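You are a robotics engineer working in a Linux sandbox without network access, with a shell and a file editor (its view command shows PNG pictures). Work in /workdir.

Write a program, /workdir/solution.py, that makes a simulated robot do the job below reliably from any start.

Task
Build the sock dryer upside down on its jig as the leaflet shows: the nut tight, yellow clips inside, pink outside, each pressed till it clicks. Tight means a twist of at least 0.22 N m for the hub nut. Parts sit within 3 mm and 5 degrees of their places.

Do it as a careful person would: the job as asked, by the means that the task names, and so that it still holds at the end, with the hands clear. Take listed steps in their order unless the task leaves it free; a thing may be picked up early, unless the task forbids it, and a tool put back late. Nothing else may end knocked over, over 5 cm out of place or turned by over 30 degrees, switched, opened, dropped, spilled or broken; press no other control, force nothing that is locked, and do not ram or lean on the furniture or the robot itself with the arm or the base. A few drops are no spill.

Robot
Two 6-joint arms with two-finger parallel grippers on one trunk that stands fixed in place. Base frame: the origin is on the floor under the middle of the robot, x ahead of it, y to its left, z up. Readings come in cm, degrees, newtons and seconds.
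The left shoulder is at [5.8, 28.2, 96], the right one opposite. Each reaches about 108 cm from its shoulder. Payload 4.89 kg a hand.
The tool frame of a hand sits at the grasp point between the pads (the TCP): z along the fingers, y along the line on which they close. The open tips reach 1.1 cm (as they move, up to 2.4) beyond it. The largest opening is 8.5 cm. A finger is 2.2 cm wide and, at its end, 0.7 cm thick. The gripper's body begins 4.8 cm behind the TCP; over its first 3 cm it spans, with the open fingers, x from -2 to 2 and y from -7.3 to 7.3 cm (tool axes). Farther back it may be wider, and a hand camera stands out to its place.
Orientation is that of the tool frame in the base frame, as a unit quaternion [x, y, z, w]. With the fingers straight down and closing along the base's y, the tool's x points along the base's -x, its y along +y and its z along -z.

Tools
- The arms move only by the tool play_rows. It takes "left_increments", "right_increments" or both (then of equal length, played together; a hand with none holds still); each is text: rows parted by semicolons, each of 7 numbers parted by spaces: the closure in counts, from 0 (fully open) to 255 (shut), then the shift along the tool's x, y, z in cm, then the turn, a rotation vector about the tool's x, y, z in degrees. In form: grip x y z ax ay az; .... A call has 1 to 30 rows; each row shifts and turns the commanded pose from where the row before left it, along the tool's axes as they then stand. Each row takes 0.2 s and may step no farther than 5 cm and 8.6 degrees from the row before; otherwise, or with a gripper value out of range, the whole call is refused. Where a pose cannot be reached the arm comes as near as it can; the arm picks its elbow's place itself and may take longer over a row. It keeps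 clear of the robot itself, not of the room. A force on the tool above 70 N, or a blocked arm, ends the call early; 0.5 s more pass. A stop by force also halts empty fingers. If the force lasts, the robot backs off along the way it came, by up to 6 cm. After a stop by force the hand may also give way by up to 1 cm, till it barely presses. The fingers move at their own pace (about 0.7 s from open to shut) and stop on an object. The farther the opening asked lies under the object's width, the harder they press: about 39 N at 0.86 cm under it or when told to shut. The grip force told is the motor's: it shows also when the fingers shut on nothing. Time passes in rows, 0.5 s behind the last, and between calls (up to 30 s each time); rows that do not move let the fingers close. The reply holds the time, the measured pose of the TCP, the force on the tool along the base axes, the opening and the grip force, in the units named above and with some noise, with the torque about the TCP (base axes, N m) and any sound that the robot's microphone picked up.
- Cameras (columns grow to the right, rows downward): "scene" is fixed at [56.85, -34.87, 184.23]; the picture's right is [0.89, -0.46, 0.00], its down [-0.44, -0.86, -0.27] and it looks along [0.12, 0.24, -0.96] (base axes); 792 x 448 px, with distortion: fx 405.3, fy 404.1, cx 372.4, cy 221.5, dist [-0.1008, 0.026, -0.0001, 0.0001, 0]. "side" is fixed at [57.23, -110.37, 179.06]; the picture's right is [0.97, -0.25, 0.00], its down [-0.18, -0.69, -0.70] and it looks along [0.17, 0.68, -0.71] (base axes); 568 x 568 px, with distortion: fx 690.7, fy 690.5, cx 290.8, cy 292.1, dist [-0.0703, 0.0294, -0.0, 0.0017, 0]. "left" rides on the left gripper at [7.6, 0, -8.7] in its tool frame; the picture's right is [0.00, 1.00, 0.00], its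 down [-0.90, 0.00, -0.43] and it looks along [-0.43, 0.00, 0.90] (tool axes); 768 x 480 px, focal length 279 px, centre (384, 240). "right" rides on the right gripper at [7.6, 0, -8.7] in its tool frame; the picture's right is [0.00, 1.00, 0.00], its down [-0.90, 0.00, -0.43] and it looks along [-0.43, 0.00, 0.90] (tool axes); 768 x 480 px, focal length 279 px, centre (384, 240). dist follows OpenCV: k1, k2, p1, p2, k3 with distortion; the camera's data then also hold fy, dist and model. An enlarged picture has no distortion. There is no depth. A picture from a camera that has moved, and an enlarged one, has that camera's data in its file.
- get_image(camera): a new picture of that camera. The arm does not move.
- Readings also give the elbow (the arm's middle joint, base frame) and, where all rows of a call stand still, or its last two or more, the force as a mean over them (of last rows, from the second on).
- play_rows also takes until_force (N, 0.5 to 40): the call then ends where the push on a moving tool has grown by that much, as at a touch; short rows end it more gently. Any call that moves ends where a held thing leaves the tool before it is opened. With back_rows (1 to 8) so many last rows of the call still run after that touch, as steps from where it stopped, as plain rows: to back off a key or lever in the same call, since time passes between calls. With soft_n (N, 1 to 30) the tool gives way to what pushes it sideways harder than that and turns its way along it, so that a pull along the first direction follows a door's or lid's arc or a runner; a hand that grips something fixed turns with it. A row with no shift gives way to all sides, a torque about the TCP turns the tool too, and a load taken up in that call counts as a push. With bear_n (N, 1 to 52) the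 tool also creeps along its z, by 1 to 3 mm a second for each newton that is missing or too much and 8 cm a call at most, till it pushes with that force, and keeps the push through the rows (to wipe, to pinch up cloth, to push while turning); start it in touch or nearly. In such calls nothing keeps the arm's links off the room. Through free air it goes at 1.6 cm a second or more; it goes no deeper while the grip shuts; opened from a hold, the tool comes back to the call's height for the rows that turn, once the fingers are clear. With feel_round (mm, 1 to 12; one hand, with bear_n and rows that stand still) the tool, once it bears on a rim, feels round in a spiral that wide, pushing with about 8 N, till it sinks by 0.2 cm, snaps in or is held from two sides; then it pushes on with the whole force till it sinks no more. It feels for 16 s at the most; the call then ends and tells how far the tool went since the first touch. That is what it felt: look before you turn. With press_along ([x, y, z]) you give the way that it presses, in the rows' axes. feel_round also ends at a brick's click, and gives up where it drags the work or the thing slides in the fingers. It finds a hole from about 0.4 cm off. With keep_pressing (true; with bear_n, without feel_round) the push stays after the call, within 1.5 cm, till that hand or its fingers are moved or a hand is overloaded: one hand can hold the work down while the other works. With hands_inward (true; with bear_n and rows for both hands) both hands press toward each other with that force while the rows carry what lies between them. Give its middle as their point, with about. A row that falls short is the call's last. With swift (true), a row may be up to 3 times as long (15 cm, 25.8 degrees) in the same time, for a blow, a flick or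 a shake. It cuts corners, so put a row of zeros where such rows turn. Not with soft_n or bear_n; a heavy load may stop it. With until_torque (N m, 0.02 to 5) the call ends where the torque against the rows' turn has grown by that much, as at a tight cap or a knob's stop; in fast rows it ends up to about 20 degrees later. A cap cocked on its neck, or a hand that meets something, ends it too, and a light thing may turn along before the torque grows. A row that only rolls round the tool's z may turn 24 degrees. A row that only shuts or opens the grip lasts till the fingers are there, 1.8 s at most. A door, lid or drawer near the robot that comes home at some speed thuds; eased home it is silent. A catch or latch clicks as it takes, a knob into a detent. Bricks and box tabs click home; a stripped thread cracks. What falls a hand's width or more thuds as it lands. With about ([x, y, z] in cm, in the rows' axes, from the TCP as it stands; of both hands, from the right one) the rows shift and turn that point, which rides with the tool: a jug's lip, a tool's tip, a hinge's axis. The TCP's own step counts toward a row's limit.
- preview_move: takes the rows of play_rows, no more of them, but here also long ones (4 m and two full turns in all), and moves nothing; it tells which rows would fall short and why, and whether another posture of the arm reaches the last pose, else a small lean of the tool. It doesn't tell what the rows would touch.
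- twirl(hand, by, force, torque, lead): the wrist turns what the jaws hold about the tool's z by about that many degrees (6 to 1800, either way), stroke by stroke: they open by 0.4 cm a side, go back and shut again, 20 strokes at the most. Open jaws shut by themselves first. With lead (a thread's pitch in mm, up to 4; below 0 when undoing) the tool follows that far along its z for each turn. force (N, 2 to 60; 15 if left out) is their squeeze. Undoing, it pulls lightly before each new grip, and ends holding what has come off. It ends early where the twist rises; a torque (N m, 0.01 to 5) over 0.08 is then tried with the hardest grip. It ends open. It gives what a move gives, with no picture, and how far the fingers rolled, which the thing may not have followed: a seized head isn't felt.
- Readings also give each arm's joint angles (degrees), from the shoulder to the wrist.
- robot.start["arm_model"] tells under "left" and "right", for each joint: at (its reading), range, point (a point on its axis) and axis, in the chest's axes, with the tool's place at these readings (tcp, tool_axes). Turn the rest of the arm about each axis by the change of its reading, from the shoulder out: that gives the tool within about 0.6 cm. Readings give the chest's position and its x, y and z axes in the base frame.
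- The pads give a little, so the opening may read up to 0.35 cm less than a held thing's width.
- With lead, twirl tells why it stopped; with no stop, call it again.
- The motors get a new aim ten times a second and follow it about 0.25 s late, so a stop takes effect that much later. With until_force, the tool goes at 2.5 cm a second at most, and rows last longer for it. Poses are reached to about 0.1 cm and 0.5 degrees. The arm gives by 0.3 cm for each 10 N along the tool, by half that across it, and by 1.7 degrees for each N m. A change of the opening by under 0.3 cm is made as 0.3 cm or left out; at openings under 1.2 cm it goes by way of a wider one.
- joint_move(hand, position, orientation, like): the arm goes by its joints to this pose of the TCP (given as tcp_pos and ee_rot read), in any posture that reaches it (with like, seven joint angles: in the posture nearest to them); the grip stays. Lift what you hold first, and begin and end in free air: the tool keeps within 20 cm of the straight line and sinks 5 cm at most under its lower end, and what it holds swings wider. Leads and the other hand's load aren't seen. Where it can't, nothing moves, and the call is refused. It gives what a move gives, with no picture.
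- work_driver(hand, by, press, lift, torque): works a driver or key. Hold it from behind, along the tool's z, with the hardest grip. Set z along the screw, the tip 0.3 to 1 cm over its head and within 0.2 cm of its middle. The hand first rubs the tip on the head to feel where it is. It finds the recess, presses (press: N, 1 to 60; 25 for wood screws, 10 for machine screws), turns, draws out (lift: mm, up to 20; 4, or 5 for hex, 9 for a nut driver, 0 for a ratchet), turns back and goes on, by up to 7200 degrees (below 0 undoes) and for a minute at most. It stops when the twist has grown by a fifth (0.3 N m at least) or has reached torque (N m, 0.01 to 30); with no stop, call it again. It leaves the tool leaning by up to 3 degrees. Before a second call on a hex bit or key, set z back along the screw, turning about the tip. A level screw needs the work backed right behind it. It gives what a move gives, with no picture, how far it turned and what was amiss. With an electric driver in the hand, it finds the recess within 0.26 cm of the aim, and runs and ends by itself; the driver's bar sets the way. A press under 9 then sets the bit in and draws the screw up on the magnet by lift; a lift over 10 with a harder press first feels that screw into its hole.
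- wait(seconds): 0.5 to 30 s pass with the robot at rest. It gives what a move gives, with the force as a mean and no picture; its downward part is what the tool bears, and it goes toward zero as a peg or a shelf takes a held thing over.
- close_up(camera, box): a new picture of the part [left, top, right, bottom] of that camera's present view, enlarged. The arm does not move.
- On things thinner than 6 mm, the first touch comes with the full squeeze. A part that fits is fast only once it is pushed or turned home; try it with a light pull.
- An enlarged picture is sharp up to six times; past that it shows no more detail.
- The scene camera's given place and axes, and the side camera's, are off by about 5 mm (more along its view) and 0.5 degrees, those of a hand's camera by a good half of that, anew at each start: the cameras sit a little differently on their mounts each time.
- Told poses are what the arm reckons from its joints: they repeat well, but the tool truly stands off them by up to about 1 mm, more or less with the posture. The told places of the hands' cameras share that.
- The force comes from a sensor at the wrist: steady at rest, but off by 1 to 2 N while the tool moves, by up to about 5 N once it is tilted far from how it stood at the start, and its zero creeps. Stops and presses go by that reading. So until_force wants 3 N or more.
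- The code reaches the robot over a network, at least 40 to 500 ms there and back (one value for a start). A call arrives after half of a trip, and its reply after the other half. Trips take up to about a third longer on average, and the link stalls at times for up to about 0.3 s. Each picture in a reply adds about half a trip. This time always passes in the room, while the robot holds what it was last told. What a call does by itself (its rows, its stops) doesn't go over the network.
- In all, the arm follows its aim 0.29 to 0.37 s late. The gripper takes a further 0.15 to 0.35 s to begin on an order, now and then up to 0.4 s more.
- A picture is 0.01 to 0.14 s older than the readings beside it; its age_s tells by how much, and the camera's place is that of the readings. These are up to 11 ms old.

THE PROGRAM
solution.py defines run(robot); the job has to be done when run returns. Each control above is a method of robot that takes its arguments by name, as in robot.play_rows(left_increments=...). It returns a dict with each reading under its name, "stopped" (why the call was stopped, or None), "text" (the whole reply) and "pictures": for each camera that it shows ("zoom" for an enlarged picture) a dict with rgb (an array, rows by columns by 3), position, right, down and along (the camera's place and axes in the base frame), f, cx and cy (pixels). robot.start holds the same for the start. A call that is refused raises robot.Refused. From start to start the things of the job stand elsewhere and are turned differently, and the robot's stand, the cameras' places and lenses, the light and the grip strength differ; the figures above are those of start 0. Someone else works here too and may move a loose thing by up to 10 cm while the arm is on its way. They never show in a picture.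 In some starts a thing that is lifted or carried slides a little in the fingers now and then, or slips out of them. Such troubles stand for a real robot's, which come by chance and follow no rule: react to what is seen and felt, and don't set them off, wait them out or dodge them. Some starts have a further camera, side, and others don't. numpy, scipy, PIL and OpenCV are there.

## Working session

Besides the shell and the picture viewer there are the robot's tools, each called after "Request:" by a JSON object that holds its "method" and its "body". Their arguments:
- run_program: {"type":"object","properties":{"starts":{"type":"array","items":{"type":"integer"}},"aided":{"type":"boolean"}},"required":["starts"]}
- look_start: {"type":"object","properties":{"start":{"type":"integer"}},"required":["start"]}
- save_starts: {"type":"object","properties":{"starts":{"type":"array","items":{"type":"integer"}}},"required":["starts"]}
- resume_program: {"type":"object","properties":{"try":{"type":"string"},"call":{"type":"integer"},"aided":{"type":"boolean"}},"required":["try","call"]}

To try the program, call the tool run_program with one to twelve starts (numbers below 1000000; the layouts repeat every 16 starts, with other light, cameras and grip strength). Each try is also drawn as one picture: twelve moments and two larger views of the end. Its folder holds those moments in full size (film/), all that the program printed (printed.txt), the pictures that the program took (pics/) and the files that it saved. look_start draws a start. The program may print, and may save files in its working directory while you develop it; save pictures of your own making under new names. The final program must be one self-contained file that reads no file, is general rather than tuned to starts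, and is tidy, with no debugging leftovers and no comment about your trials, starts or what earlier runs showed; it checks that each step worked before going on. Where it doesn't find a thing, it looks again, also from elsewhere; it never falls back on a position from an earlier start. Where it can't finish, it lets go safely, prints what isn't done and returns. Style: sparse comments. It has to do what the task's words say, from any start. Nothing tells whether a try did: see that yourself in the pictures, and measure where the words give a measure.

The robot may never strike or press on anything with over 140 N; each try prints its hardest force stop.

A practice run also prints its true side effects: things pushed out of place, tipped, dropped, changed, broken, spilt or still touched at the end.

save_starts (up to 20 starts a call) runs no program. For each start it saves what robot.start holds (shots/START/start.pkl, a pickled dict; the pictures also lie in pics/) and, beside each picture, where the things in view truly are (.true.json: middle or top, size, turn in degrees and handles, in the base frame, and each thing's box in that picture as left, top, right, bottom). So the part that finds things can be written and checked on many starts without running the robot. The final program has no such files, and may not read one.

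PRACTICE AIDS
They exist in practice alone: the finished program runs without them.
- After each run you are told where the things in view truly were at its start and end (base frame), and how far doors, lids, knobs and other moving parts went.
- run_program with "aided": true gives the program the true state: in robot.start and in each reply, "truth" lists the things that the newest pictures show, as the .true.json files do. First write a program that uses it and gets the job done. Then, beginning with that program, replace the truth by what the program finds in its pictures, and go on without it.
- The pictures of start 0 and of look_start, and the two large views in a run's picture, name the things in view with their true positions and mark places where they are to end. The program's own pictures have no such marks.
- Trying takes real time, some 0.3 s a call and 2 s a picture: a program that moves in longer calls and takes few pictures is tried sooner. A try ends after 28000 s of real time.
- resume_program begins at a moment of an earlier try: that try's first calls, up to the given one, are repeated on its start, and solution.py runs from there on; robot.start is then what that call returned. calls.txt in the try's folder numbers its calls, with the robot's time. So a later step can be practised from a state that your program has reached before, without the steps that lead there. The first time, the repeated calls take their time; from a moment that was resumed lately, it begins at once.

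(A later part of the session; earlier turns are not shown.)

```bash
cd /workdir; cat src/d_room.py src/e_world.py src/dev_rec.py
```

```text
# ---------------------------------------------------------------- keeping clear

def box(T, middle, half, radius=0.0):
    """A box in the frame T, grown sideways by a radius."""
    return T @ pose(middle), half, radius


def slab(T, half, top, radius=0.0):
    return box(T, (0, 0, top - 2), (*half, 2), radius)


# Parts lying along x on a level top: a clip on a flat face or on a lever, an arm upright, on a side or on its back.
CLIP_LYING = [flat(0, 0, height) @ pose(turn=(0, pitch, 0)) @ flat(0, 0, 0, roll)
              for height, pitch, rolls in ((CLIP_HALF, 90, (90, -90)), (1.22, 97.3, (0, 180))) for roll in rolls]
ARM_LYING = [flat(0, 0, height) @ pose(turn=(roll, 0, 0)) @ flat(0, 0, -0.6)
             for height, roll in ((0.6, 0), (0.7, 90), (0.7, -90), (0.8, 180))]


class Part:
    """An arm, the nut or a clip (kind "yellow" or "pink"); `spoke` tells where it is built in."""

    def __init__(self, kind, place):
        self.kind, self.pose, self.spoke, self.fallen = kind, place, None, False

    def middle(self):
        return apply(self.pose, {"arm": (ARM_MIDDLE, 0, 0.7), "nut": (0, 0, 1.2)}.get(self.kind, (0, 0, 3.4)))

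    def corners(self, margin):
        if self.kind == "arm":
            corners = [(x, y, z) for x in (ARM_START, ARM_END) for y in (-ARM_HALF, ARM_HALF) for z in (0, COLLAR_TOP)]
        elif self.kind == "nut":
            corners = rings((NUT_RADIUS, 0), (NUT_RADIUS, NUT_FLANGE), (KNOB_RADIUS, NUT_TOP))
        else:
            corners = [(i * half, k * CLIP_HALF, z) for half, z in ((0.4, 0), *CLIP_OUTLINE) for i in (1, -1) for k in (1, -1)]
        return (np.array(corners)[:, None] + margin * np.vstack([np.eye(3), -np.eye(3)])).reshape(-1, 3)

    def surface(self):
        """Points along the long edges of an arm or a clip, in the base frame."""
        if self.kind == "arm":
            sections = [(x, y, z) for x in np.linspace(ARM_START, ARM_END, 30) for y in (-ARM_HALF, ARM_HALF) for z in (0, ARM_TOP)]
        else:
            halves, heights = zip((0.25, 0), (0.6, PEG_LENGTH), *CLIP_OUTLINE)
            sections = [(i * np.interp(z, heights, halves), k * min(CLIP_HALF, 0.25 + z / 2), z)
                        for z in np.linspace(0, CLIP_TOP, 23) for i in (1, -1) for k in (1, -1)]
        return apply(self.pose, sections)

    def resting(self):
        """How the part would best be laid on the table, its middle over the origin."""
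        if self.kind == "nut":
            return np.eye(4)
        middle, ways = (ARM_MIDDLE, ARM_LYING) if self.kind == "arm" else (CLIP_TOP / 2, CLIP_LYING)
        return flat(-middle, 0, 0) @ max(ways, key=lambda T: T[2, :3] @ self.pose[2, :3])

    def settle(self):
        """Gives a part that lies on a level top the height and the lean that this means."""
        under = self.pose @ inv(self.resting())
        for top in TABLE + np.array([0, PLATE_TOP, BLOCK_TOP]):
            if lean_of(under) < 2.5 and abs(under[2, 3] - top) < 0.25:
                self.pose = flat(*under[:2, 3], top, yaw_of(under)) @ self.resting()

    def boxes(self):
        if self.kind == "arm":
            return [box(self.pose, (ARM_MIDDLE, 0, 0.7), (ARM_END - ARM_MIDDLE, ARM_HALF, 0.7))]
        if self.kind == "nut":
            return [box(self.pose, (0, 0, top / 2), (0, 0, top / 2), radius)
                    for top, radius in ((NUT_FLANGE, NUT_RADIUS), (NUT_TOP, KNOB_RADIUS))]
        return [box(self.pose, (0, 0, 3.9), (0.9, CLIP_HALF, 2.9))]

    def balls(self):
        if self.kind == "arm":
            return np.array([(x, 0, 0.7, 0.75) for x in np.linspace(0, 13, 14)])
        if self.kind == "nut":
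            return np.array([(*at, 0.4) for at in rings((2.9, 0.4), count=16) + rings((1.5, 0.4), count=8)])
        return np.array([(0, 0, 0.3, 0.3)] + [(0, 0, z, 0.9) for z in (2, 3.3, 4.6, 5.9)])


def placed(T, balls):
    return np.column_stack([apply(T, balls[:, :3]), balls[:, 3]])


class Room:
    def __init__(self, boxes):
        self.turns = np.array([T[:3, :3] for T, _, _ in boxes])
        self.middles = np.array([T[:3, 3] for T, _, _ in boxes])
        self.halves = np.array([half for _, half, _ in boxes], float)
        self.radii = np.array([radius for _, _, radius in boxes])

    def gap(self, balls):
        local = (balls[None, :, :3] - self.middles[:, None]) @ self.turns
        x, y, z = np.moveaxis(np.abs(local) - self.halves[:, None], -1, 0)
        side = np.hypot(np.maximum(x, 0), np.maximum(y, 0)) + np.minimum(np.maximum(x, y), 0) - self.radii[:, None]
        away = np.hypot(np.maximum(side, 0), np.maximum(z, 0)) + np.minimum(np.maximum(side, z), 0)
        return float((away - balls[:, 3]).min())

    def clearance(self, side, T, balls):
        """The gap round a tool pose, for balls in the tool frame and the wrist."""
        wrist = np.column_stack([posture(side, T)[2], np.full(3, 6.5)])
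        return self.gap(np.vstack([placed(T, balls), wrist]))

    def route(self, side, start, goal, balls, margin=1.2):
        """Waypoints of a low way that keeps clear."""
        ends = [self.clearance(side, T, balls) for T in (start, goal)]
        level, best = max(start[2, 3], goal[2, 3]), (-np.inf, None)
        for lift, back in ((0, 0), (1.5, 0), (3, 0), (5, 0), (6.5, 0), (8, 0), (3, 8), (8, 8), (12, 0), (8, 16), (16, 16)):
            tops = [within_reach(side, shifted(T, (-back, 0, level + lift - T[2, 3]))) for T in (start, goal)]
            stops = [start] + [T for T, end in zip(tops, (start, goal)) if distance(T, end) > 0.3] + [goal]
            spare = np.inf
            for a, b in zip(stops, stops[1:]):
                for T in line(side, a, b, 1.2):
                    need = min(margin, *(gap - 0.15 + 0.1 * np.hypot(*(T - end)[:2, 3])
                                         for gap, end in zip(ends, (start, goal))))
                    spare = min(spare, self.clearance(side, T, balls) - need)
            if spare >= 0:
                return stops[1:]
            best = max(best, (spare, stops[1:]), key=lambda entry: entry[0])
        if best[0] < -margin / 2:
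            raise Trouble("no clear way for the hand")
        return best[1]


# ---------------------------------------------------------------- grips

HOVER = {"arm": 3.0, "nut": 3.5, "yellow": 4.8, "pink": 4.8}
OPENING = {"arm": 2.4, "nut": 5.2, "yellow": 2.8, "pink": 2.8}
HELD_WIDTH = {"arm": 2 * ARM_HALF, "nut": 2 * KNOB_RADIUS, "yellow": 2 * CLIP_HALF, "pink": 2 * CLIP_HALF}


def tip_corners(width, opening):
    """The fingertips' outer corners, as far out as they come while they shut from an opening to a width."""
    return [(i * FINGER_HALF, k * (opening / 2 + TIP_THICKNESS), finger_reach(width)) for i in (1, -1) for k in (1, -1)]


def fingertips(kind):
    return tip_corners(HELD_WIDTH[kind], OPENING[kind])


def pinch(x, floor, kind, yaw, tilt, roll=0.0):
    """A grip at x on a part's axis, with the lowest corner of the fingertips at the height `floor`."""
    T = tool((0, 0, 0), yaw, tilt, roll)
    contact = apply(T, (0, 0, finger_reach(HELD_WIDTH[kind]) - 0.6))
    return shifted(T, (x - contact[0], -contact[1], floor - apply(T, fingertips(kind))[:, 2].min()))


def grips(kind):
    """Tool poses in a part's frame, each with a cost that grows the less plain the grip is."""
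    if kind == "arm":
        spots = ((4.0, 0), (9.7, 1), (2.8, 1.5), (6.0, 1), (12.5, 2.5))
        return [(abs(tilt) / 10 + abs(roll) / 2 + extra + (yaw == 180) * 0.8, inv(T) @ pinch(x, 0.15, kind, yaw, tilt, roll))
                for T in ARM_LYING for x, extra in (spots if 45 > lean_of(T) else spots[:3]) for yaw in (0, 180)
                for tilt in (0, 10, -10, 20, -20, 30, -30, 40, -40) for roll in (0, 6, -6, 12, -12, 18, -18)]
    if kind == "nut":
        return [(tilt / 5, pinch(0, NUT_FLANGE + 0.15, kind, yaw, tilt))
                for yaw in range(0, 360, 15) for tilt in (0, 10, 20, 30, 38, 45)]
    standing = [(abs(tilt - 10) / 8 + (tilt < 0), tool((0, 0, 5.8), yaw, tilt)) for yaw in (0, 180) for tilt in range(-35, 36, 5)]
    return standing + [(5 + extra + abs(tilt) / 30 + abs(roll) / 5, inv(T) @ pinch(x, 0.3, kind, yaw, tilt, roll))
                       for T in CLIP_LYING for x, extra in ((4.0, 0), (2.8, 1), (5.8, 1.5)) for yaw in (0, 180)
                       for tilt in (0, 15, -15, 30, -30, 42, 50, 57) for roll in (0, 12, -12)]


def tight_pinches(part):
    """Tool poses with openings, the plainest first, that can lift an arm or a clip however it lies."""
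    surface = part.surface()
    middle = part.middle()
    along = part.pose[:3, 0 if part.kind == "arm" else 2]
    spots = np.arange(-6, 6.1, 1.5) if part.kind == "arm" else np.arange(-2.1, 2.9, 0.7)
    ways = [(spot, skew) for spot in spots for skew in range(-48, 49, 12)] + [(0, skew) for skew in (80, 90, 100)]
    options = [(abs(spot) / 2 + min(abs(skew), 36) / 12 + abs(tilt) / 30 + abs(roll) / 10, spot, skew + flip, tilt, roll)
               for spot, skew in ways for flip in (0, 180) for tilt in range(-45, 46, 15) for roll in (0, 9, -9, 18, -18)]
    for _, spot, skew, tilt, roll in sorted(options):
        T = tool(middle + spot * along, np.degrees(np.arctan2(along[1], along[0])) + skew, tilt, roll)
        x, y, _ = apply(inv(T), surface).T
        y = y[np.abs(x) < FINGER_HALF + 0.3]
        width = np.ptp(y)
        if width + 0.7 < WIDE:
            T = T @ flat(0, (y.max() + y.min()) / 2, 0.3 - finger_reach(width))
            lowest = apply(T, tip_corners(width, width + 0.7))[:, 2].min()
            yield raised(T, (middle + spot * along)[2] - 0.42 - lowest), width + 0.7


def firm(kind, grip):
    """Whether a grip will do for turning the nut or pressing a clip home."""
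    if kind in SOCKET_AT:
        return abs(grip[1, 1]) > 0.99 and grip[2, 2] < -0.77 and grip[2, 3] > 5
    return kind == "arm" or grip[2, 2] < -0.995


GRIPS = {kind: sorted(grips(kind), key=lambda entry: entry[0]) for kind in OPENING}


# ---------------------------------------------------------------- what lies where, and plans

class World:
    def __init__(self):
        self.jig = self.leaflet = None
        self.blocks, self.parts = [], []

    def of_kind(self, kind):
        return [part for part in self.parts if part.kind == kind]

    def loose(self, kind):
        return [part for part in self.parts if part.kind == kind and part.spoke is None]

    def built(self, kind):
        return {part.spoke: part for part in self.parts if part.kind == kind and part.spoke is not None}

    def room(self, without=None):
        """The table counts as a little lower than it is, as fingertips must come close to it."""
        boxes = [slab(self.jig, (60, 120), -0.85),
                 slab(self.jig, (0, 0), HUB_TOP, HUB_RADIUS), slab(self.jig, (0, 0), STUD_TOP, STUD_RADIUS),
                 slab(self.jig @ flat(6.7, 0, 0), (0.4, 1.2), 1.9), slab(self.jig @ flat(6, 0, 0), (2.5, HOOK_WIRE), 1.5)]
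        boxes += [slab(self.jig @ flat(HOOK_MIDDLE, 0, 0, yaw) @ flat(HOOK_RADIUS, 0, 0), (HOOK_WIRE, 0.8), 1.5)
                  for yaw in range(-160, 100, 32)]
        for spoke in SPOKES[:3]:
            boxes += [slab(self.jig @ flat(0, 0, 0, spoke - 30), (PLATE_HALF, PLATE_HALF / np.sqrt(3)), PLATE_TOP),
                      slab(self.jig @ flat(0, 0, 0, spoke), (16.2, 0.68), RIB_TOP)]
        boxes += [slab(block, BLOCK_HALF, BLOCK_TOP) for block in self.blocks]
        if self.leaflet is not None:
            boxes += [box(self.leaflet @ pose(turn=(0, LEAFLET_LEAN, 0)), (4, 0, LEAFLET_LENGTH / 2),
                          (4, LEAFLET_HALF, LEAFLET_LENGTH / 2 + 0.5), 0.6)]
        return Room(boxes + [piece for part in self.parts if part is not without for piece in part.boxes()])

    def seats(self, kind, jig, spoke):
        """The poses in which a part is in its place."""
        if kind == "arm":
            return [jig @ flat(0, 0, 0, spoke) @ flat(PIN_CIRCLE, 0, RIB_TOP)]
        if kind == "nut":
            return [jig @ flat(0, 0, RIB_TOP + ARM_TOP, yaw) for yaw in range(0, 360, 30)]
        arm = jig @ inv(self.jig) @ self.built("arm")[spoke].pose
        return [arm @ flat(SOCKET_AT[kind], 0, COLLAR_TOP - PEG_LENGTH, yaw) for yaw in (0, 180)]

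    def meetings(self, part, sign):
        """Poses in which a hand can hold out an arm so that the other hand gets it a quarter turn nearer to upright."""
        places = [self.jig @ pose((-8, 0, 7), (-45 * sign, 0, 0)) @ flat(0, 0, -0.7, yaw) @ part.resting() for yaw in (0, 180)]
        return [place for place in places if place[:3, 2] @ (0, -sign, 1) > -0.7]

    def holes(self):
        return [block @ flat(x, y, BLOCK_TOP - PEG_LENGTH) for block in self.blocks for x, y in BLOCK_HOLES]

    def free_holes(self, part):
        """Holes and sockets in which a clip can stand for a new grip."""
        places = [hole @ flat(0, 0, 0, yaw) for hole in self.holes() for yaw in range(0, 360, 45 if part.fallen else 180)]
        if not part.fallen:
            places += [seat for spoke in self.built("arm") for seat in self.seats(part.kind, self.jig, spoke)]
        room = self.room(without=part)
        return [place for place in places if room.gap(placed(place, part.balls()[1:]) + (0, 0, 0.8, 0)) > 0.5]

    def free_table(self, part, resting):
        """Places on the table where a part can be put down with room round it."""
        room, found = self.room(without=part), []
        for x in np.arange(-14, 8, 3.5):
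            for y in np.arange(-49, 50, 3.5):
                for yaw in range(0, 360, 90):
                    place = self.jig @ flat(x, y, 0, yaw) @ resting
                    balls = placed(place, part.balls())
                    if apply(inv(self.jig), balls[:, :3])[:, 0].min() > -18 and room.gap(balls + (0, 0, 2.1, 2.0)) > 0.4:
                        found.append(place)
        return found


def awkwardness(room, side, T, kind):
    """The cost of gripping or letting go at a tool pose; endless where that can't be done."""
    if T[2, 2] > -0.45 or not reaches(side, T) or not reaches(side, raised(T, HOVER[kind]), 0.3):
        return np.inf
    if apply(T, fingertips(kind))[:, 2].min() < TABLE + 0.05:
        return np.inf
    gap = room.clearance(side, T, hand_balls(OPENING[kind]))
    return np.inf if gap < 0.15 else 6 * max(0.0, 0.7 - gap) + max(0.0, 1.5 - gap) / 2


def goal_costs(room, side, kind, grip, goals):
    """What each of the goals (pairs of a pose and a spoke, or None for a stand) costs with a grip."""
    for place, spoke in goals:
        yield awkwardness(room, side, place @ grip, kind) if spoke is None or firm(kind, grip) else np.inf


def best_goal(room, side, part, grip, goals):
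    costs = [cost + distance(place @ grip, part.pose @ grip) / 15
             for cost, (place, _) in zip(goal_costs(room, side, part.kind, grip, goals), goals)]
    return (min(costs), goals[int(np.argmin(costs))]) if goals else (np.inf, None)


def best_grip(room, side, part, goals, limit=np.inf):
    """The cost, the grip and the goal for moving a part in one go."""
    best = (limit, None, None)
    for cost, grip in GRIPS[part.kind]:
        if cost >= best[0] or cost >= 5 and part.kind in SOCKET_AT and not part.fallen:
            break
        cost += awkwardness(room, side, part.pose @ grip, part.kind)
        if cost < best[0]:
            more, goal = best_goal(room, side, part, grip, goals)
            if cost + more < best[0]:
                best = (cost + more, grip, goal)
    return best


def stepping_stones(room, part, places, goals):
    """Those of the places from which a hand can take a part on to one of its goals, which are given by side."""
    usable = [(side, grip) for side in goals for cost, grip in GRIPS[part.kind] if (cost <= 3 or part.kind in SOCKET_AT)
              and any(more < 4.5 for more in goal_costs(room, side, part.kind, grip, goals[side]))]
    found = []
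    for place in sorted(places, key=lambda place: distance(place, part.pose)):
        if len(found) < 40 and any(awkwardness(room, side, place @ grip, part.kind) < 4.5 for side, grip in usable):
            found.append((place, None))
    return found

import pickle, time, traceback
np.set_printoptions(suppress=True, linewidth=200, precision=3)
_log = open('log.txt', 'w')
def dbg(*a):
    _log.write(' '.join(str(round(float(v), 3)) if isinstance(v, (float, np.floating)) else str(v) for v in a) + '\n'); _log.flush()
class Rec:
    def __init__(s, robot):
        s._r = robot; s.start = robot.start; s.Refused = robot.Refused; s.log = []; s.n = 0
    def __getattr__(s, n):
        f = getattr(s._r, n)
        def g(**k):
            r = f(**k); s.n += 1
            s.log.append((n, k, {a: b for a, b in r.items()}))
            if 'truth' in r: s.truth = r['truth']
            extra = [l for l in r['text'].split('\n') if not l.startswith(('left_', 'right_', 'chest', 't: ', 'taken', 'truth')) and 'joints allow' not in l and 'times; it has' not in l]
            h = 'left' if 'left_increments' in k or k.get('hand') == 'left' else 'right'
            if 't' in r:
                dbg('   #%d' % s.n, n[:5], h[0], 't', r['t'], r[h + '_tcp_pos'], 'F', r[h + '_wrist_force'], 'M', r[h + '_ft_torque'], 'w', r[h + '_gripper_width'], r[h + '_grasp_force'], {a: b for a, b in k.items() if 'incr' not in a and a != 'hand'} or '', extra or '')
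            else: dbg('   #%d' % s.n, n, k.get('camera'))
            return r
        return g
    def save(s): pickle.dump((s.start, s.log), open('log.pkl', 'wb'))
def truth_of(robot, kind, T):
    tr = getattr(robot, '__dict__', {}).get('truth')
    if not tr: return ''
    things = tr['things'] if isinstance(tr, dict) else tr
    mid = Part(kind, T).middle()
    c = [x for x in things if kind in x['name']]
    if not c: return 'T:none'
    x = min(c, key=lambda x: np.linalg.norm(mid - x['centre']))
    return 'T:est-true %s yaw %.1f tilt %.1f/%s' % ((mid - x['centre']).round(2), wrap(2 * (yaw_of(T) - x['yaw'])) / 2, lean_of(T), x['tilt'])
def checkpoint(job):
    import copy
    r = job.robot; job.robot = None
    for h in job.hands: h.robot = None
    d = {k: v for k, v in job.__dict__.items() if k not in ('hands', 'parts', 'overview')}
    d['parts'] = [dict(p.__dict__) for p in job.parts]
    d['hands'] = [{**h.__dict__, 'part': job.parts.index(h.part) if h.part else None} for h in job.hands]
    pickle.dump(d, open('state_%d.pkl' % r.n, 'wb'))
    job.robot = r
    for h in job.hands: h.robot = r
    dbg('checkpoint', r.n)
def restore(robot, blob):
    import base64
    d = pickle.loads(base64.b64decode(blob)); job = Job.__new__(Job); job.last_seen = {}; job.overview = None; job.__dict__.update(d); job.doubts = []; job.swings = []; job.pinches = []; job.straight_with = d.get("straight_with", 0); job.robot = robot
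    job.parts = []
    for x in d['parts']:
        p = Part.__new__(Part); p.fallen = False; p.__dict__.update(x); job.parts.append(p)
    job.hands = []
    for x in d['hands']:
        h = Hand.__new__(Hand); h.__dict__.update(x); h.robot = robot; h.part = None if x['part'] is None else job.parts[x['part']]; job.hands.append(h)
    for h in job.hands: h.read(robot.start)
    job.overview = View(robot.get_image(camera='scene')['pictures']['scene']); job.overview.camera = job.scene_shift @ job.overview.told
    return job
def run(robot):
    robot = Rec(robot)
    try: main(robot)
    except SystemExit: print('exit')
    except Exception: dbg(traceback.format_exc()); print(traceback.format_exc()[-300:])
    robot.save()
```

```bash
cd /workdir; cat src/f_look.py
```

```text
# ---------------------------------------------------------------- moving about and finding things

class Lookout(World):
    def __init__(self, robot):
        super().__init__()
        self.robot = robot
        self.hands = [Hand(robot, "left"), Hand(robot, "right")]
        self.scene_shift, self.overview = np.eye(4), None
        self.empty_places, self.last_seen = [], {}

    def travel(self, hand, goal, margin=1.2):
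        for _ in range(2):
            balls = hand_balls(max(hand.opening, hand.width))
            if hand.part:
                balls = np.vstack([balls, placed(hand.held, hand.part.balls())])
            stops = [goal] if self.jig is None else self.room(hand.part).route(hand.side, hand.pose, goal, balls, margin)
            if not hand.move(*stops, settle=1):
                raise Trouble(f"the {hand.side} hand was stopped on its way")
            if distance(hand.pose, goal) < 1 and np.linalg.norm(turn_between(hand.pose, goal)) < 3:
                return
        raise Trouble(f"the {hand.side} hand fell short")

    def park(self, hand):
        if not hand.is_at_rest():
            self.travel(hand, hand.rest, 2.5)

    def go(self, hand, goal):
        """Goes by a clear way, with the other hand at rest."""
        self.park(self.other(hand))
        self.travel(hand, goal)

    def other(self, hand):
        return self.hands[hand is self.hands[0]]

    def nearest_hand(self, point):
        return self.hands[int(point[1] < 0)]

    def look_at(self, hand, point, size=None, turn=None):
        """Brings the hand's camera over a point, or with `turn` to a side of it, as far as the arm reaches."""
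        yaw = np.degrees(np.arctan2(point[1] - hand.sign * SHOULDER_Y, point[0] - SHOULDER_X))
        room = self.room()
        for tilt, away in ((0, 15), (15, 15), (30, 15), (40, 20), (45, 28), (50, 38)):
            T = tool((0, 0, 0), yaw, tilt) @ flat(0, 0, 0, turn or 0)
            T = shifted(T, point - apply(T, (3.4 if turn is None else -1, 0, away)))
            if reaches(hand.side, T) and room.clearance(hand.side, T, hand_balls(hand.width)) > 2:
                self.go(hand, T)
                return hand.look(point, size)
        raise Trouble("no place to look from")

    def scene(self, at=None, size=None):
        """A picture from the scene camera; with `at`, enlarged to about `size` cm around that point."""
        for hand in self.hands:
            self.park(hand)
        if at is None:
            self.overview = view = View(self.robot.get_image(camera="scene")["pictures"]["scene"])
        else:
            corners = self.overview.project(at + np.array(rings((size / 2, 0))))
            box = np.clip([corners.min(0), corners.max(0)], 0, self.overview.size).astype(int)
            view = View(self.robot.close_up(camera="scene", box=box.ravel().tolist())["pictures"]["zoom"])
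        view.camera = self.scene_shift @ view.told
        return view

    def find_fixtures(self):
        view = self.scene()
        jigs = search_jig(view)
        if not jigs:
            raise Trouble("the jig isn't in sight")
        seen, _ = fit_pose([view], JIG_EDGES, jigs[0], reaches=COARSE)
        self.jig = seen
        fits = [fit_pose([view], LEAFLET_EDGES, place, reaches=(2, 1, 0.6, 0.3)) for place in search_leaflet(view)
                if distance(place, self.jig) < 55]
        leaflet, fit = max(fits, key=lambda entry: entry[1].share(), default=(None, None))
        self.leaflet = leaflet if fit and fit.share() > 0.55 else None
        for hand in self.hands:
            self.calibrate(hand)
        self.jig = self.hands[0].jig
        self.scene_shift = self.jig @ inv(seen)
        if self.leaflet is not None:
            self.leaflet = self.scene_shift @ self.leaflet
        view.camera = self.scene_shift @ view.told
        fits = [fit_pose([view], tagged(BLOCK_EDGES, OUTLINE), place, reaches=COARSE) for place in search_blocks(view)
                if distance(place, self.jig) > PLATE_HALF]
        self.blocks = [place for place, fit in fits if fit.share() > 0.4]
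        dbg("fixtures", self.jig[:3, 3], self.leaflet is not None and (self.leaflet[:2, 3], yaw_of(self.leaflet)), [(b[:2, 3], yaw_of(b)) for b in self.blocks])
        self.list_parts(view)

    def calibrate(self, hand):
        """Finds how the hand's camera sits, and where the jig is for this hand, from four sides."""
        hub, views = self.jig[:3, 3], []
        over = hub + (-3, 4 * hand.sign, 16)
        for T in (tool(over, 100 * hand.sign), tool(over), tool(over, -100 * hand.sign),
                  tool(hub + (3, -2 * hand.sign, 13), -25 * hand.sign, 25)):
            self.go(hand, within_reach(hand.side, T))
            views.append(hand.look())
        items = [(view, JIG_EDGES, lambda x, view=view: inv(view.told @ pose(x[:3], x[3:6])) @ self.jig @ flat(x[6], x[7], 0, x[8]))
                 for view in views]
        fit = Fit(items, np.zeros(9), [0.4] * 6 + [2, 2, 3], (2.5, 1.2, 0.6, 0.3, 0.15, 0.08))
        dbg("calib", fit.x, fit.share(), fit.share(OUTLINE), fit.share(SLOT), fit.share(PIN))
        if fit.share() < 0.5:
            raise Trouble("the jig doesn't look as it should")
        hand.correction = pose(fit.x[:3], fit.x[3:6])
        hand.jig = self.jig @ flat(fit.x[6], fit.x[7], 0, fit.x[8])

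    def on_leaflet(self, view, point):
        if self.leaflet is None:
            return False
        board = inv(self.leaflet @ pose(turn=(0, LEAFLET_LEAN, 0)))
        eye, at = apply(board, [view.camera[:3, 3], point])
        _, y, z = eye + (at - eye) * eye[0] / (eye[0] - at[0])
        return at[0] > 0 and abs(y) < LEAFLET_HALF and 0 < z < LEAFLET_LENGTH

    def list_parts(self, view):
        """Adds what lies loose and isn't listed, the likeliest first."""
        found = []
        for score, place in search_arms(view):
            place, fit = fit_pose([view], ARM_EDGES, place, reaches=COARSE[1:])
            found.append((score + fit.share(OUTLINE, END), Part("arm", place)))
        for score, place in search_nuts(view)[:12]:
            place, fit = fit_pose([view], NUT_EDGES, place, reaches=COARSE[:3])
            found.append((2 * fit.share(), Part("nut", place)))
        for place in self.holes():
            found += [(1 + clip_shows(view, place, kind).mean(), Part(kind, place)) for kind in SOCKET_AT]
        for score, part in sorted(found, key=lambda entry: -entry[0]):
            taken = [other.middle() for other in self.parts if other.kind == part.kind] + self.empty_places
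            if score > 1.3 and len(self.of_kind(part.kind)) < COUNT[part.kind] and not self.on_leaflet(view, part.middle()) \
                    and all(np.linalg.norm((point - part.middle())[:2]) > 1.5 for point in taken):
                self.parts.append(part)
                dbg("  listed", part.kind, part.middle(), yaw_of(part.pose), score) if part.kind in ("arm", "nut") else 0

    def hide_parts(self, view, kinds, but=None, margin=0.2):
        for part in self.parts:
            place = next((hand.pose @ hand.held for hand in self.hands if hand.part is part), part.pose)
            corners = apply(place, part.corners(margin))
            if part.kind in kinds and part is not but and apply(inv(view.camera), corners)[:, 2].min() > 2:
                view.hide(corners)
        return view

    def lose(self, part):
        self.parts.remove(part)
        self.last_seen[part.kind] = part.middle()
        return Trouble(f"the {NAME[part.kind]} isn't where it was")

    def locate(self, part):
        """Looks at a loose arm or nut from close by."""
        view = self.look_at(self.nearest_hand(part.middle()), part.middle(), 24)
        region = dict(middle=part.middle(), half=(14, 14))
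        if part.kind == "arm":
            guesses = [place @ flat(ARM_MIDDLE, 0, 0, turn) @ flat(-ARM_MIDDLE, 0, 0)
                       for _, place in search_arms(view, **region) for turn in (0, 180)]
        else:
            guesses = [place for _, place in search_nuts(view, **region)]
        fits = [fit_pose([view], part_edges(part.kind), place, reaches=COARSE[1:] + (0.08,)) for place in guesses
                if np.linalg.norm(Part(part.kind, place).middle() - part.middle()) < 2.5]
        place, fit = max(fits, key=lambda entry: entry[1].share(), default=(None, None))
        dbg("locate", part.kind, [(p[:2, 3], round(yaw_of(p)), [round(f.share(t), 2) for t in (OUTLINE, END, HOLE, BORE)]) for p, f in fits])
        if not fit or fit.share() < 0.5 or part.kind == "arm" and is_wrong_side_up([view], place):
            self.empty_places.append(part.middle())
            raise self.lose(part)
        part.pose = place

    def inspect(self, kind, spot):
        """Looks from three sides for a part that may lie anyhow."""
        hand = self.nearest_hand(spot)
        views = [self.hide_parts(self.look_at(hand, spot, 20, turn), {kind, *SOCKET_AT}) for turn in (-115, 0, 115)]
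        place, fit = fit_fallen(views, kind, spot)
        dbg("inspect", kind, spot, fit and (place[:3], fit.share(), len(fit.good), truth_of(self.robot, kind, place)))
        if not fit or fit.share() < 0.5:
            return False
        if kind == "arm" and is_wrong_side_up(views, place):
            place = place @ pose((0, 0, ARM_TOP), (180, 0, 0))
        part = Part(kind, place)
        part.fallen = kind not in SOCKET_AT or lean_of(place) > 12
        part.settle()
        dbg("settled", part.pose[:3, 3] - place[:3, 3], truth_of(self.robot, kind, part.pose))
        self.parts.append(part)
        return True

    def find_again(self, kind):
        """Looks for a missing part where it was last, then in the scene picture, then all over the table."""
        last = self.last_seen.pop(kind, None)
        places = [] if last is None else [np.array([*last[:2], TABLE])]
        tried = []
        for place in places + [None] + [apply(self.jig, (x, y, 0)) for y in (0, 28, -28, 50, -50) for x in (-10, 12)]:
            view = self.scene() if place is None else self.look_at(self.nearest_hand(place), place)
            spots = search_spots(self.hide_parts(view, {kind}, margin=0.7), kind)
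            spots = [spot for spot in spots if not self.on_leaflet(view, spot) and spot[0] < self.jig[0, 3] + 32]
            dbg("spots", kind, place, spots)
            for spot in spots[:3]:
                if all(np.linalg.norm(spot - other) > 3 for other in tried):
                    tried.append(spot)
                    if self.inspect(kind, spot):
                        return
        raise Trouble(f"no {NAME[kind]} in sight")

    def measure(self, hand, part, reaches=FINE):
        """Makes sure of a resting part from where the hand is."""
        view = hand.look(part.middle(), 14 if part.kind == "arm" else 9)
        if part.fallen:
            self.hide_parts(view, {part.kind, *SOCKET_AT}, but=part)
        standing = part.kind in SOCKET_AT and not part.fallen
        place, fit = fit_pose([view], part_edges(part.kind, PEG if standing else None), part.pose,
                              (0.3, 0.3, 0.02, 1, 1, 2) if standing else LEVEL, reaches, pose(part.middle()))
        dbg("measure", part.kind, fit.x, fit.share(), len(fit.good), truth_of(self.robot, part.kind, place))
        if fit.share() < 0.42:
            raise self.lose(part)
        part.pose = place

    def measure_held(self, hand, views):
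        """Finds how the part sits in the fingers. Returns whether it has slid down or swung in them."""
        kind, before = hand.part.kind, hand.pose @ hand.held
        contact = hand.contact()
        spread = {"arm": (0.4, 0.08, 0.1, 1.5, 3, 1), "nut": (0.3, 0.3, 0.05, 1, 1, 0.05)}.get(kind, (0.1, 0.06, 0.08, 0.4, 2, 0.5))
        place, fit = fit_pose(views, part_edges(kind), before, spread, frame=contact)
        dbg("held", kind, fit.x, fit.share(), len(fit.good), truth_of(self.robot, kind, place))
        has_slid = False
        if fit.share() < 0.88:
            guesses = [contact @ pose((0, 0, -slide), (0, swing, 0)) @ inv(contact) @ before
                       for swing in range(-12, 13, 4) for slide in (0.15, 0.45, 0.75)]
            spread = (0.3, 0.15, 0.3, 1.5, 4, 1.5) if kind == "arm" else (0.03, 0.06, 0.3, 0.4, 4, 0.5)
            slid = best_fit(views, kind, guesses, spread, lambda guess: contact, (FINE, FINE[2:]))
            dbg("slid", slid[1].share(), len(slid[1].good), (inv(contact) @ slid[0] @ inv(before) @ contact)[:3, 3], turn_between(contact, slid[0] @ inv(before) @ contact), truth_of(self.robot, kind, slid[0]))
            has_slid = rating(kind, *slid) > rating(kind, place, fit) + 5 + 0.15 * len(fit.good)
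            if has_slid:
                dbg("SLID")
                place, fit = slid
        if fit.share() < 0.45:
            raise Trouble(f"the {NAME[kind]} isn't in the hand as it should be")
        hand.held = inv(hand.pose) @ place
        return has_slid

    def measure_jig(self, hand, views):
        edges = JIG_EDGES if len(self.built("arm")) < 6 else tagged(JIG_EDGES, OUTLINE)
        jig, fit = fit_pose(views, edges, hand.jig, (0.2, 0.2, 0.02, 0.05, 0.05, 0.3))
        dbg("jig", fit.x, [round(fit.share(t), 2) for t in (OUTLINE, RIB, SLOT, PIN)])
        return jig

    def measure_hole(self, hand, views, place):
        """Finds a socket by its arm, or a hole by its block."""
        bases = [(np.linalg.norm(arm.middle() - place[:3, 3]), arm.pose, arm) for arm in self.built("arm").values()]
        _, base, arm = min(bases + [(distance(block, place), block, None) for block in self.blocks], key=lambda entry: entry[0])
        edges, spread = (ARM_EDGES, (0.12, 0.12, 0.02, 0.05, 0.05, 2)) if arm else (BLOCK_EDGES, LEVEL)
        guess = hand.jig @ inv(self.jig) @ base
        found, fit = fit_pose(views, edges, guess, spread, (0.8,) + FINE)
        dbg("base", fit.x, [round(fit.share(t), 2) for t in (OUTLINE, END, BORE)], len(fit.good))
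        if fit.share() < 0.3:
            return place
        if arm:
            arm.pose = self.jig @ inv(hand.jig) @ found
        return found @ inv(guess) @ place

    def measure_dryer(self):
        """Looks at the whole dryer from above. Returns how far each arm is turned off its slot."""
        view = self.hide_parts(self.scene(self.jig[:3, 3], 36), SOCKET_AT)
        jig, _ = fit_pose([view], tagged(JIG_EDGES, OUTLINE), self.jig, (0.3, 0.3, 0.3, 0.05, 0.05, 0.3))
        view.camera = self.jig @ inv(jig) @ view.camera
        local = inv(view.camera) @ self.jig

        def hub(x):
            return flat(x[0], x[1], 0, x[2])

        def arm(x, k):
            return self.seats("arm", hub(x), SPOKES[k])[0] @ flat(0, 0, 0, x[3 + k])

        sides = tagged(ARM_EDGES[ARM_EDGES[:, 0] > 2.2], OUTLINE, END)
        items = [(view, HOOK_EDGES, lambda x: local @ hub(x)),
                 (view, NUT_EDGES, lambda x: local @ self.seats("nut", hub(x), 0)[0])]
        items += [(view, sides, lambda x, k=k: local @ arm(x, k)) for k in range(6)]
        spread = [0.2, 0.2, 2] + [3] * 6
        fits = [Fit(items, [0] * 3 + [swing] * 6, spread, (0.8,) + FINE) for swing in (-4, 0, 4)]
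        swings = [max(fits, key=lambda fit: fit.good[fit.owners == 2 + k].sum()).x[3 + k] for k in range(6)]
        fit = Fit(items, [0] * 3 + swings, spread, FINE)
        dbg("dryer", fit.x, np.array([fit.good[fit.owners == k].mean() for k in range(8)]), (inv(self.jig) @ jig)[:3, 3])
        if fit.share() < 0.4:
            raise Trouble("the dryer doesn't look as it should")
        for k, spoke in enumerate(SPOKES):
            self.built("arm")[spoke].pose = self.jig @ arm(fit.x, k)
        for kind in SOCKET_AT:
            for spoke, clip in self.built(kind).items():
                clip.pose = self.seats(kind, self.jig, spoke)[0]
                if clip_shows(view, clip.pose, kind).max() < 0.3:
                    raise self.lose(clip)
        return dict(zip(SPOKES, fit.x[3:]))
```

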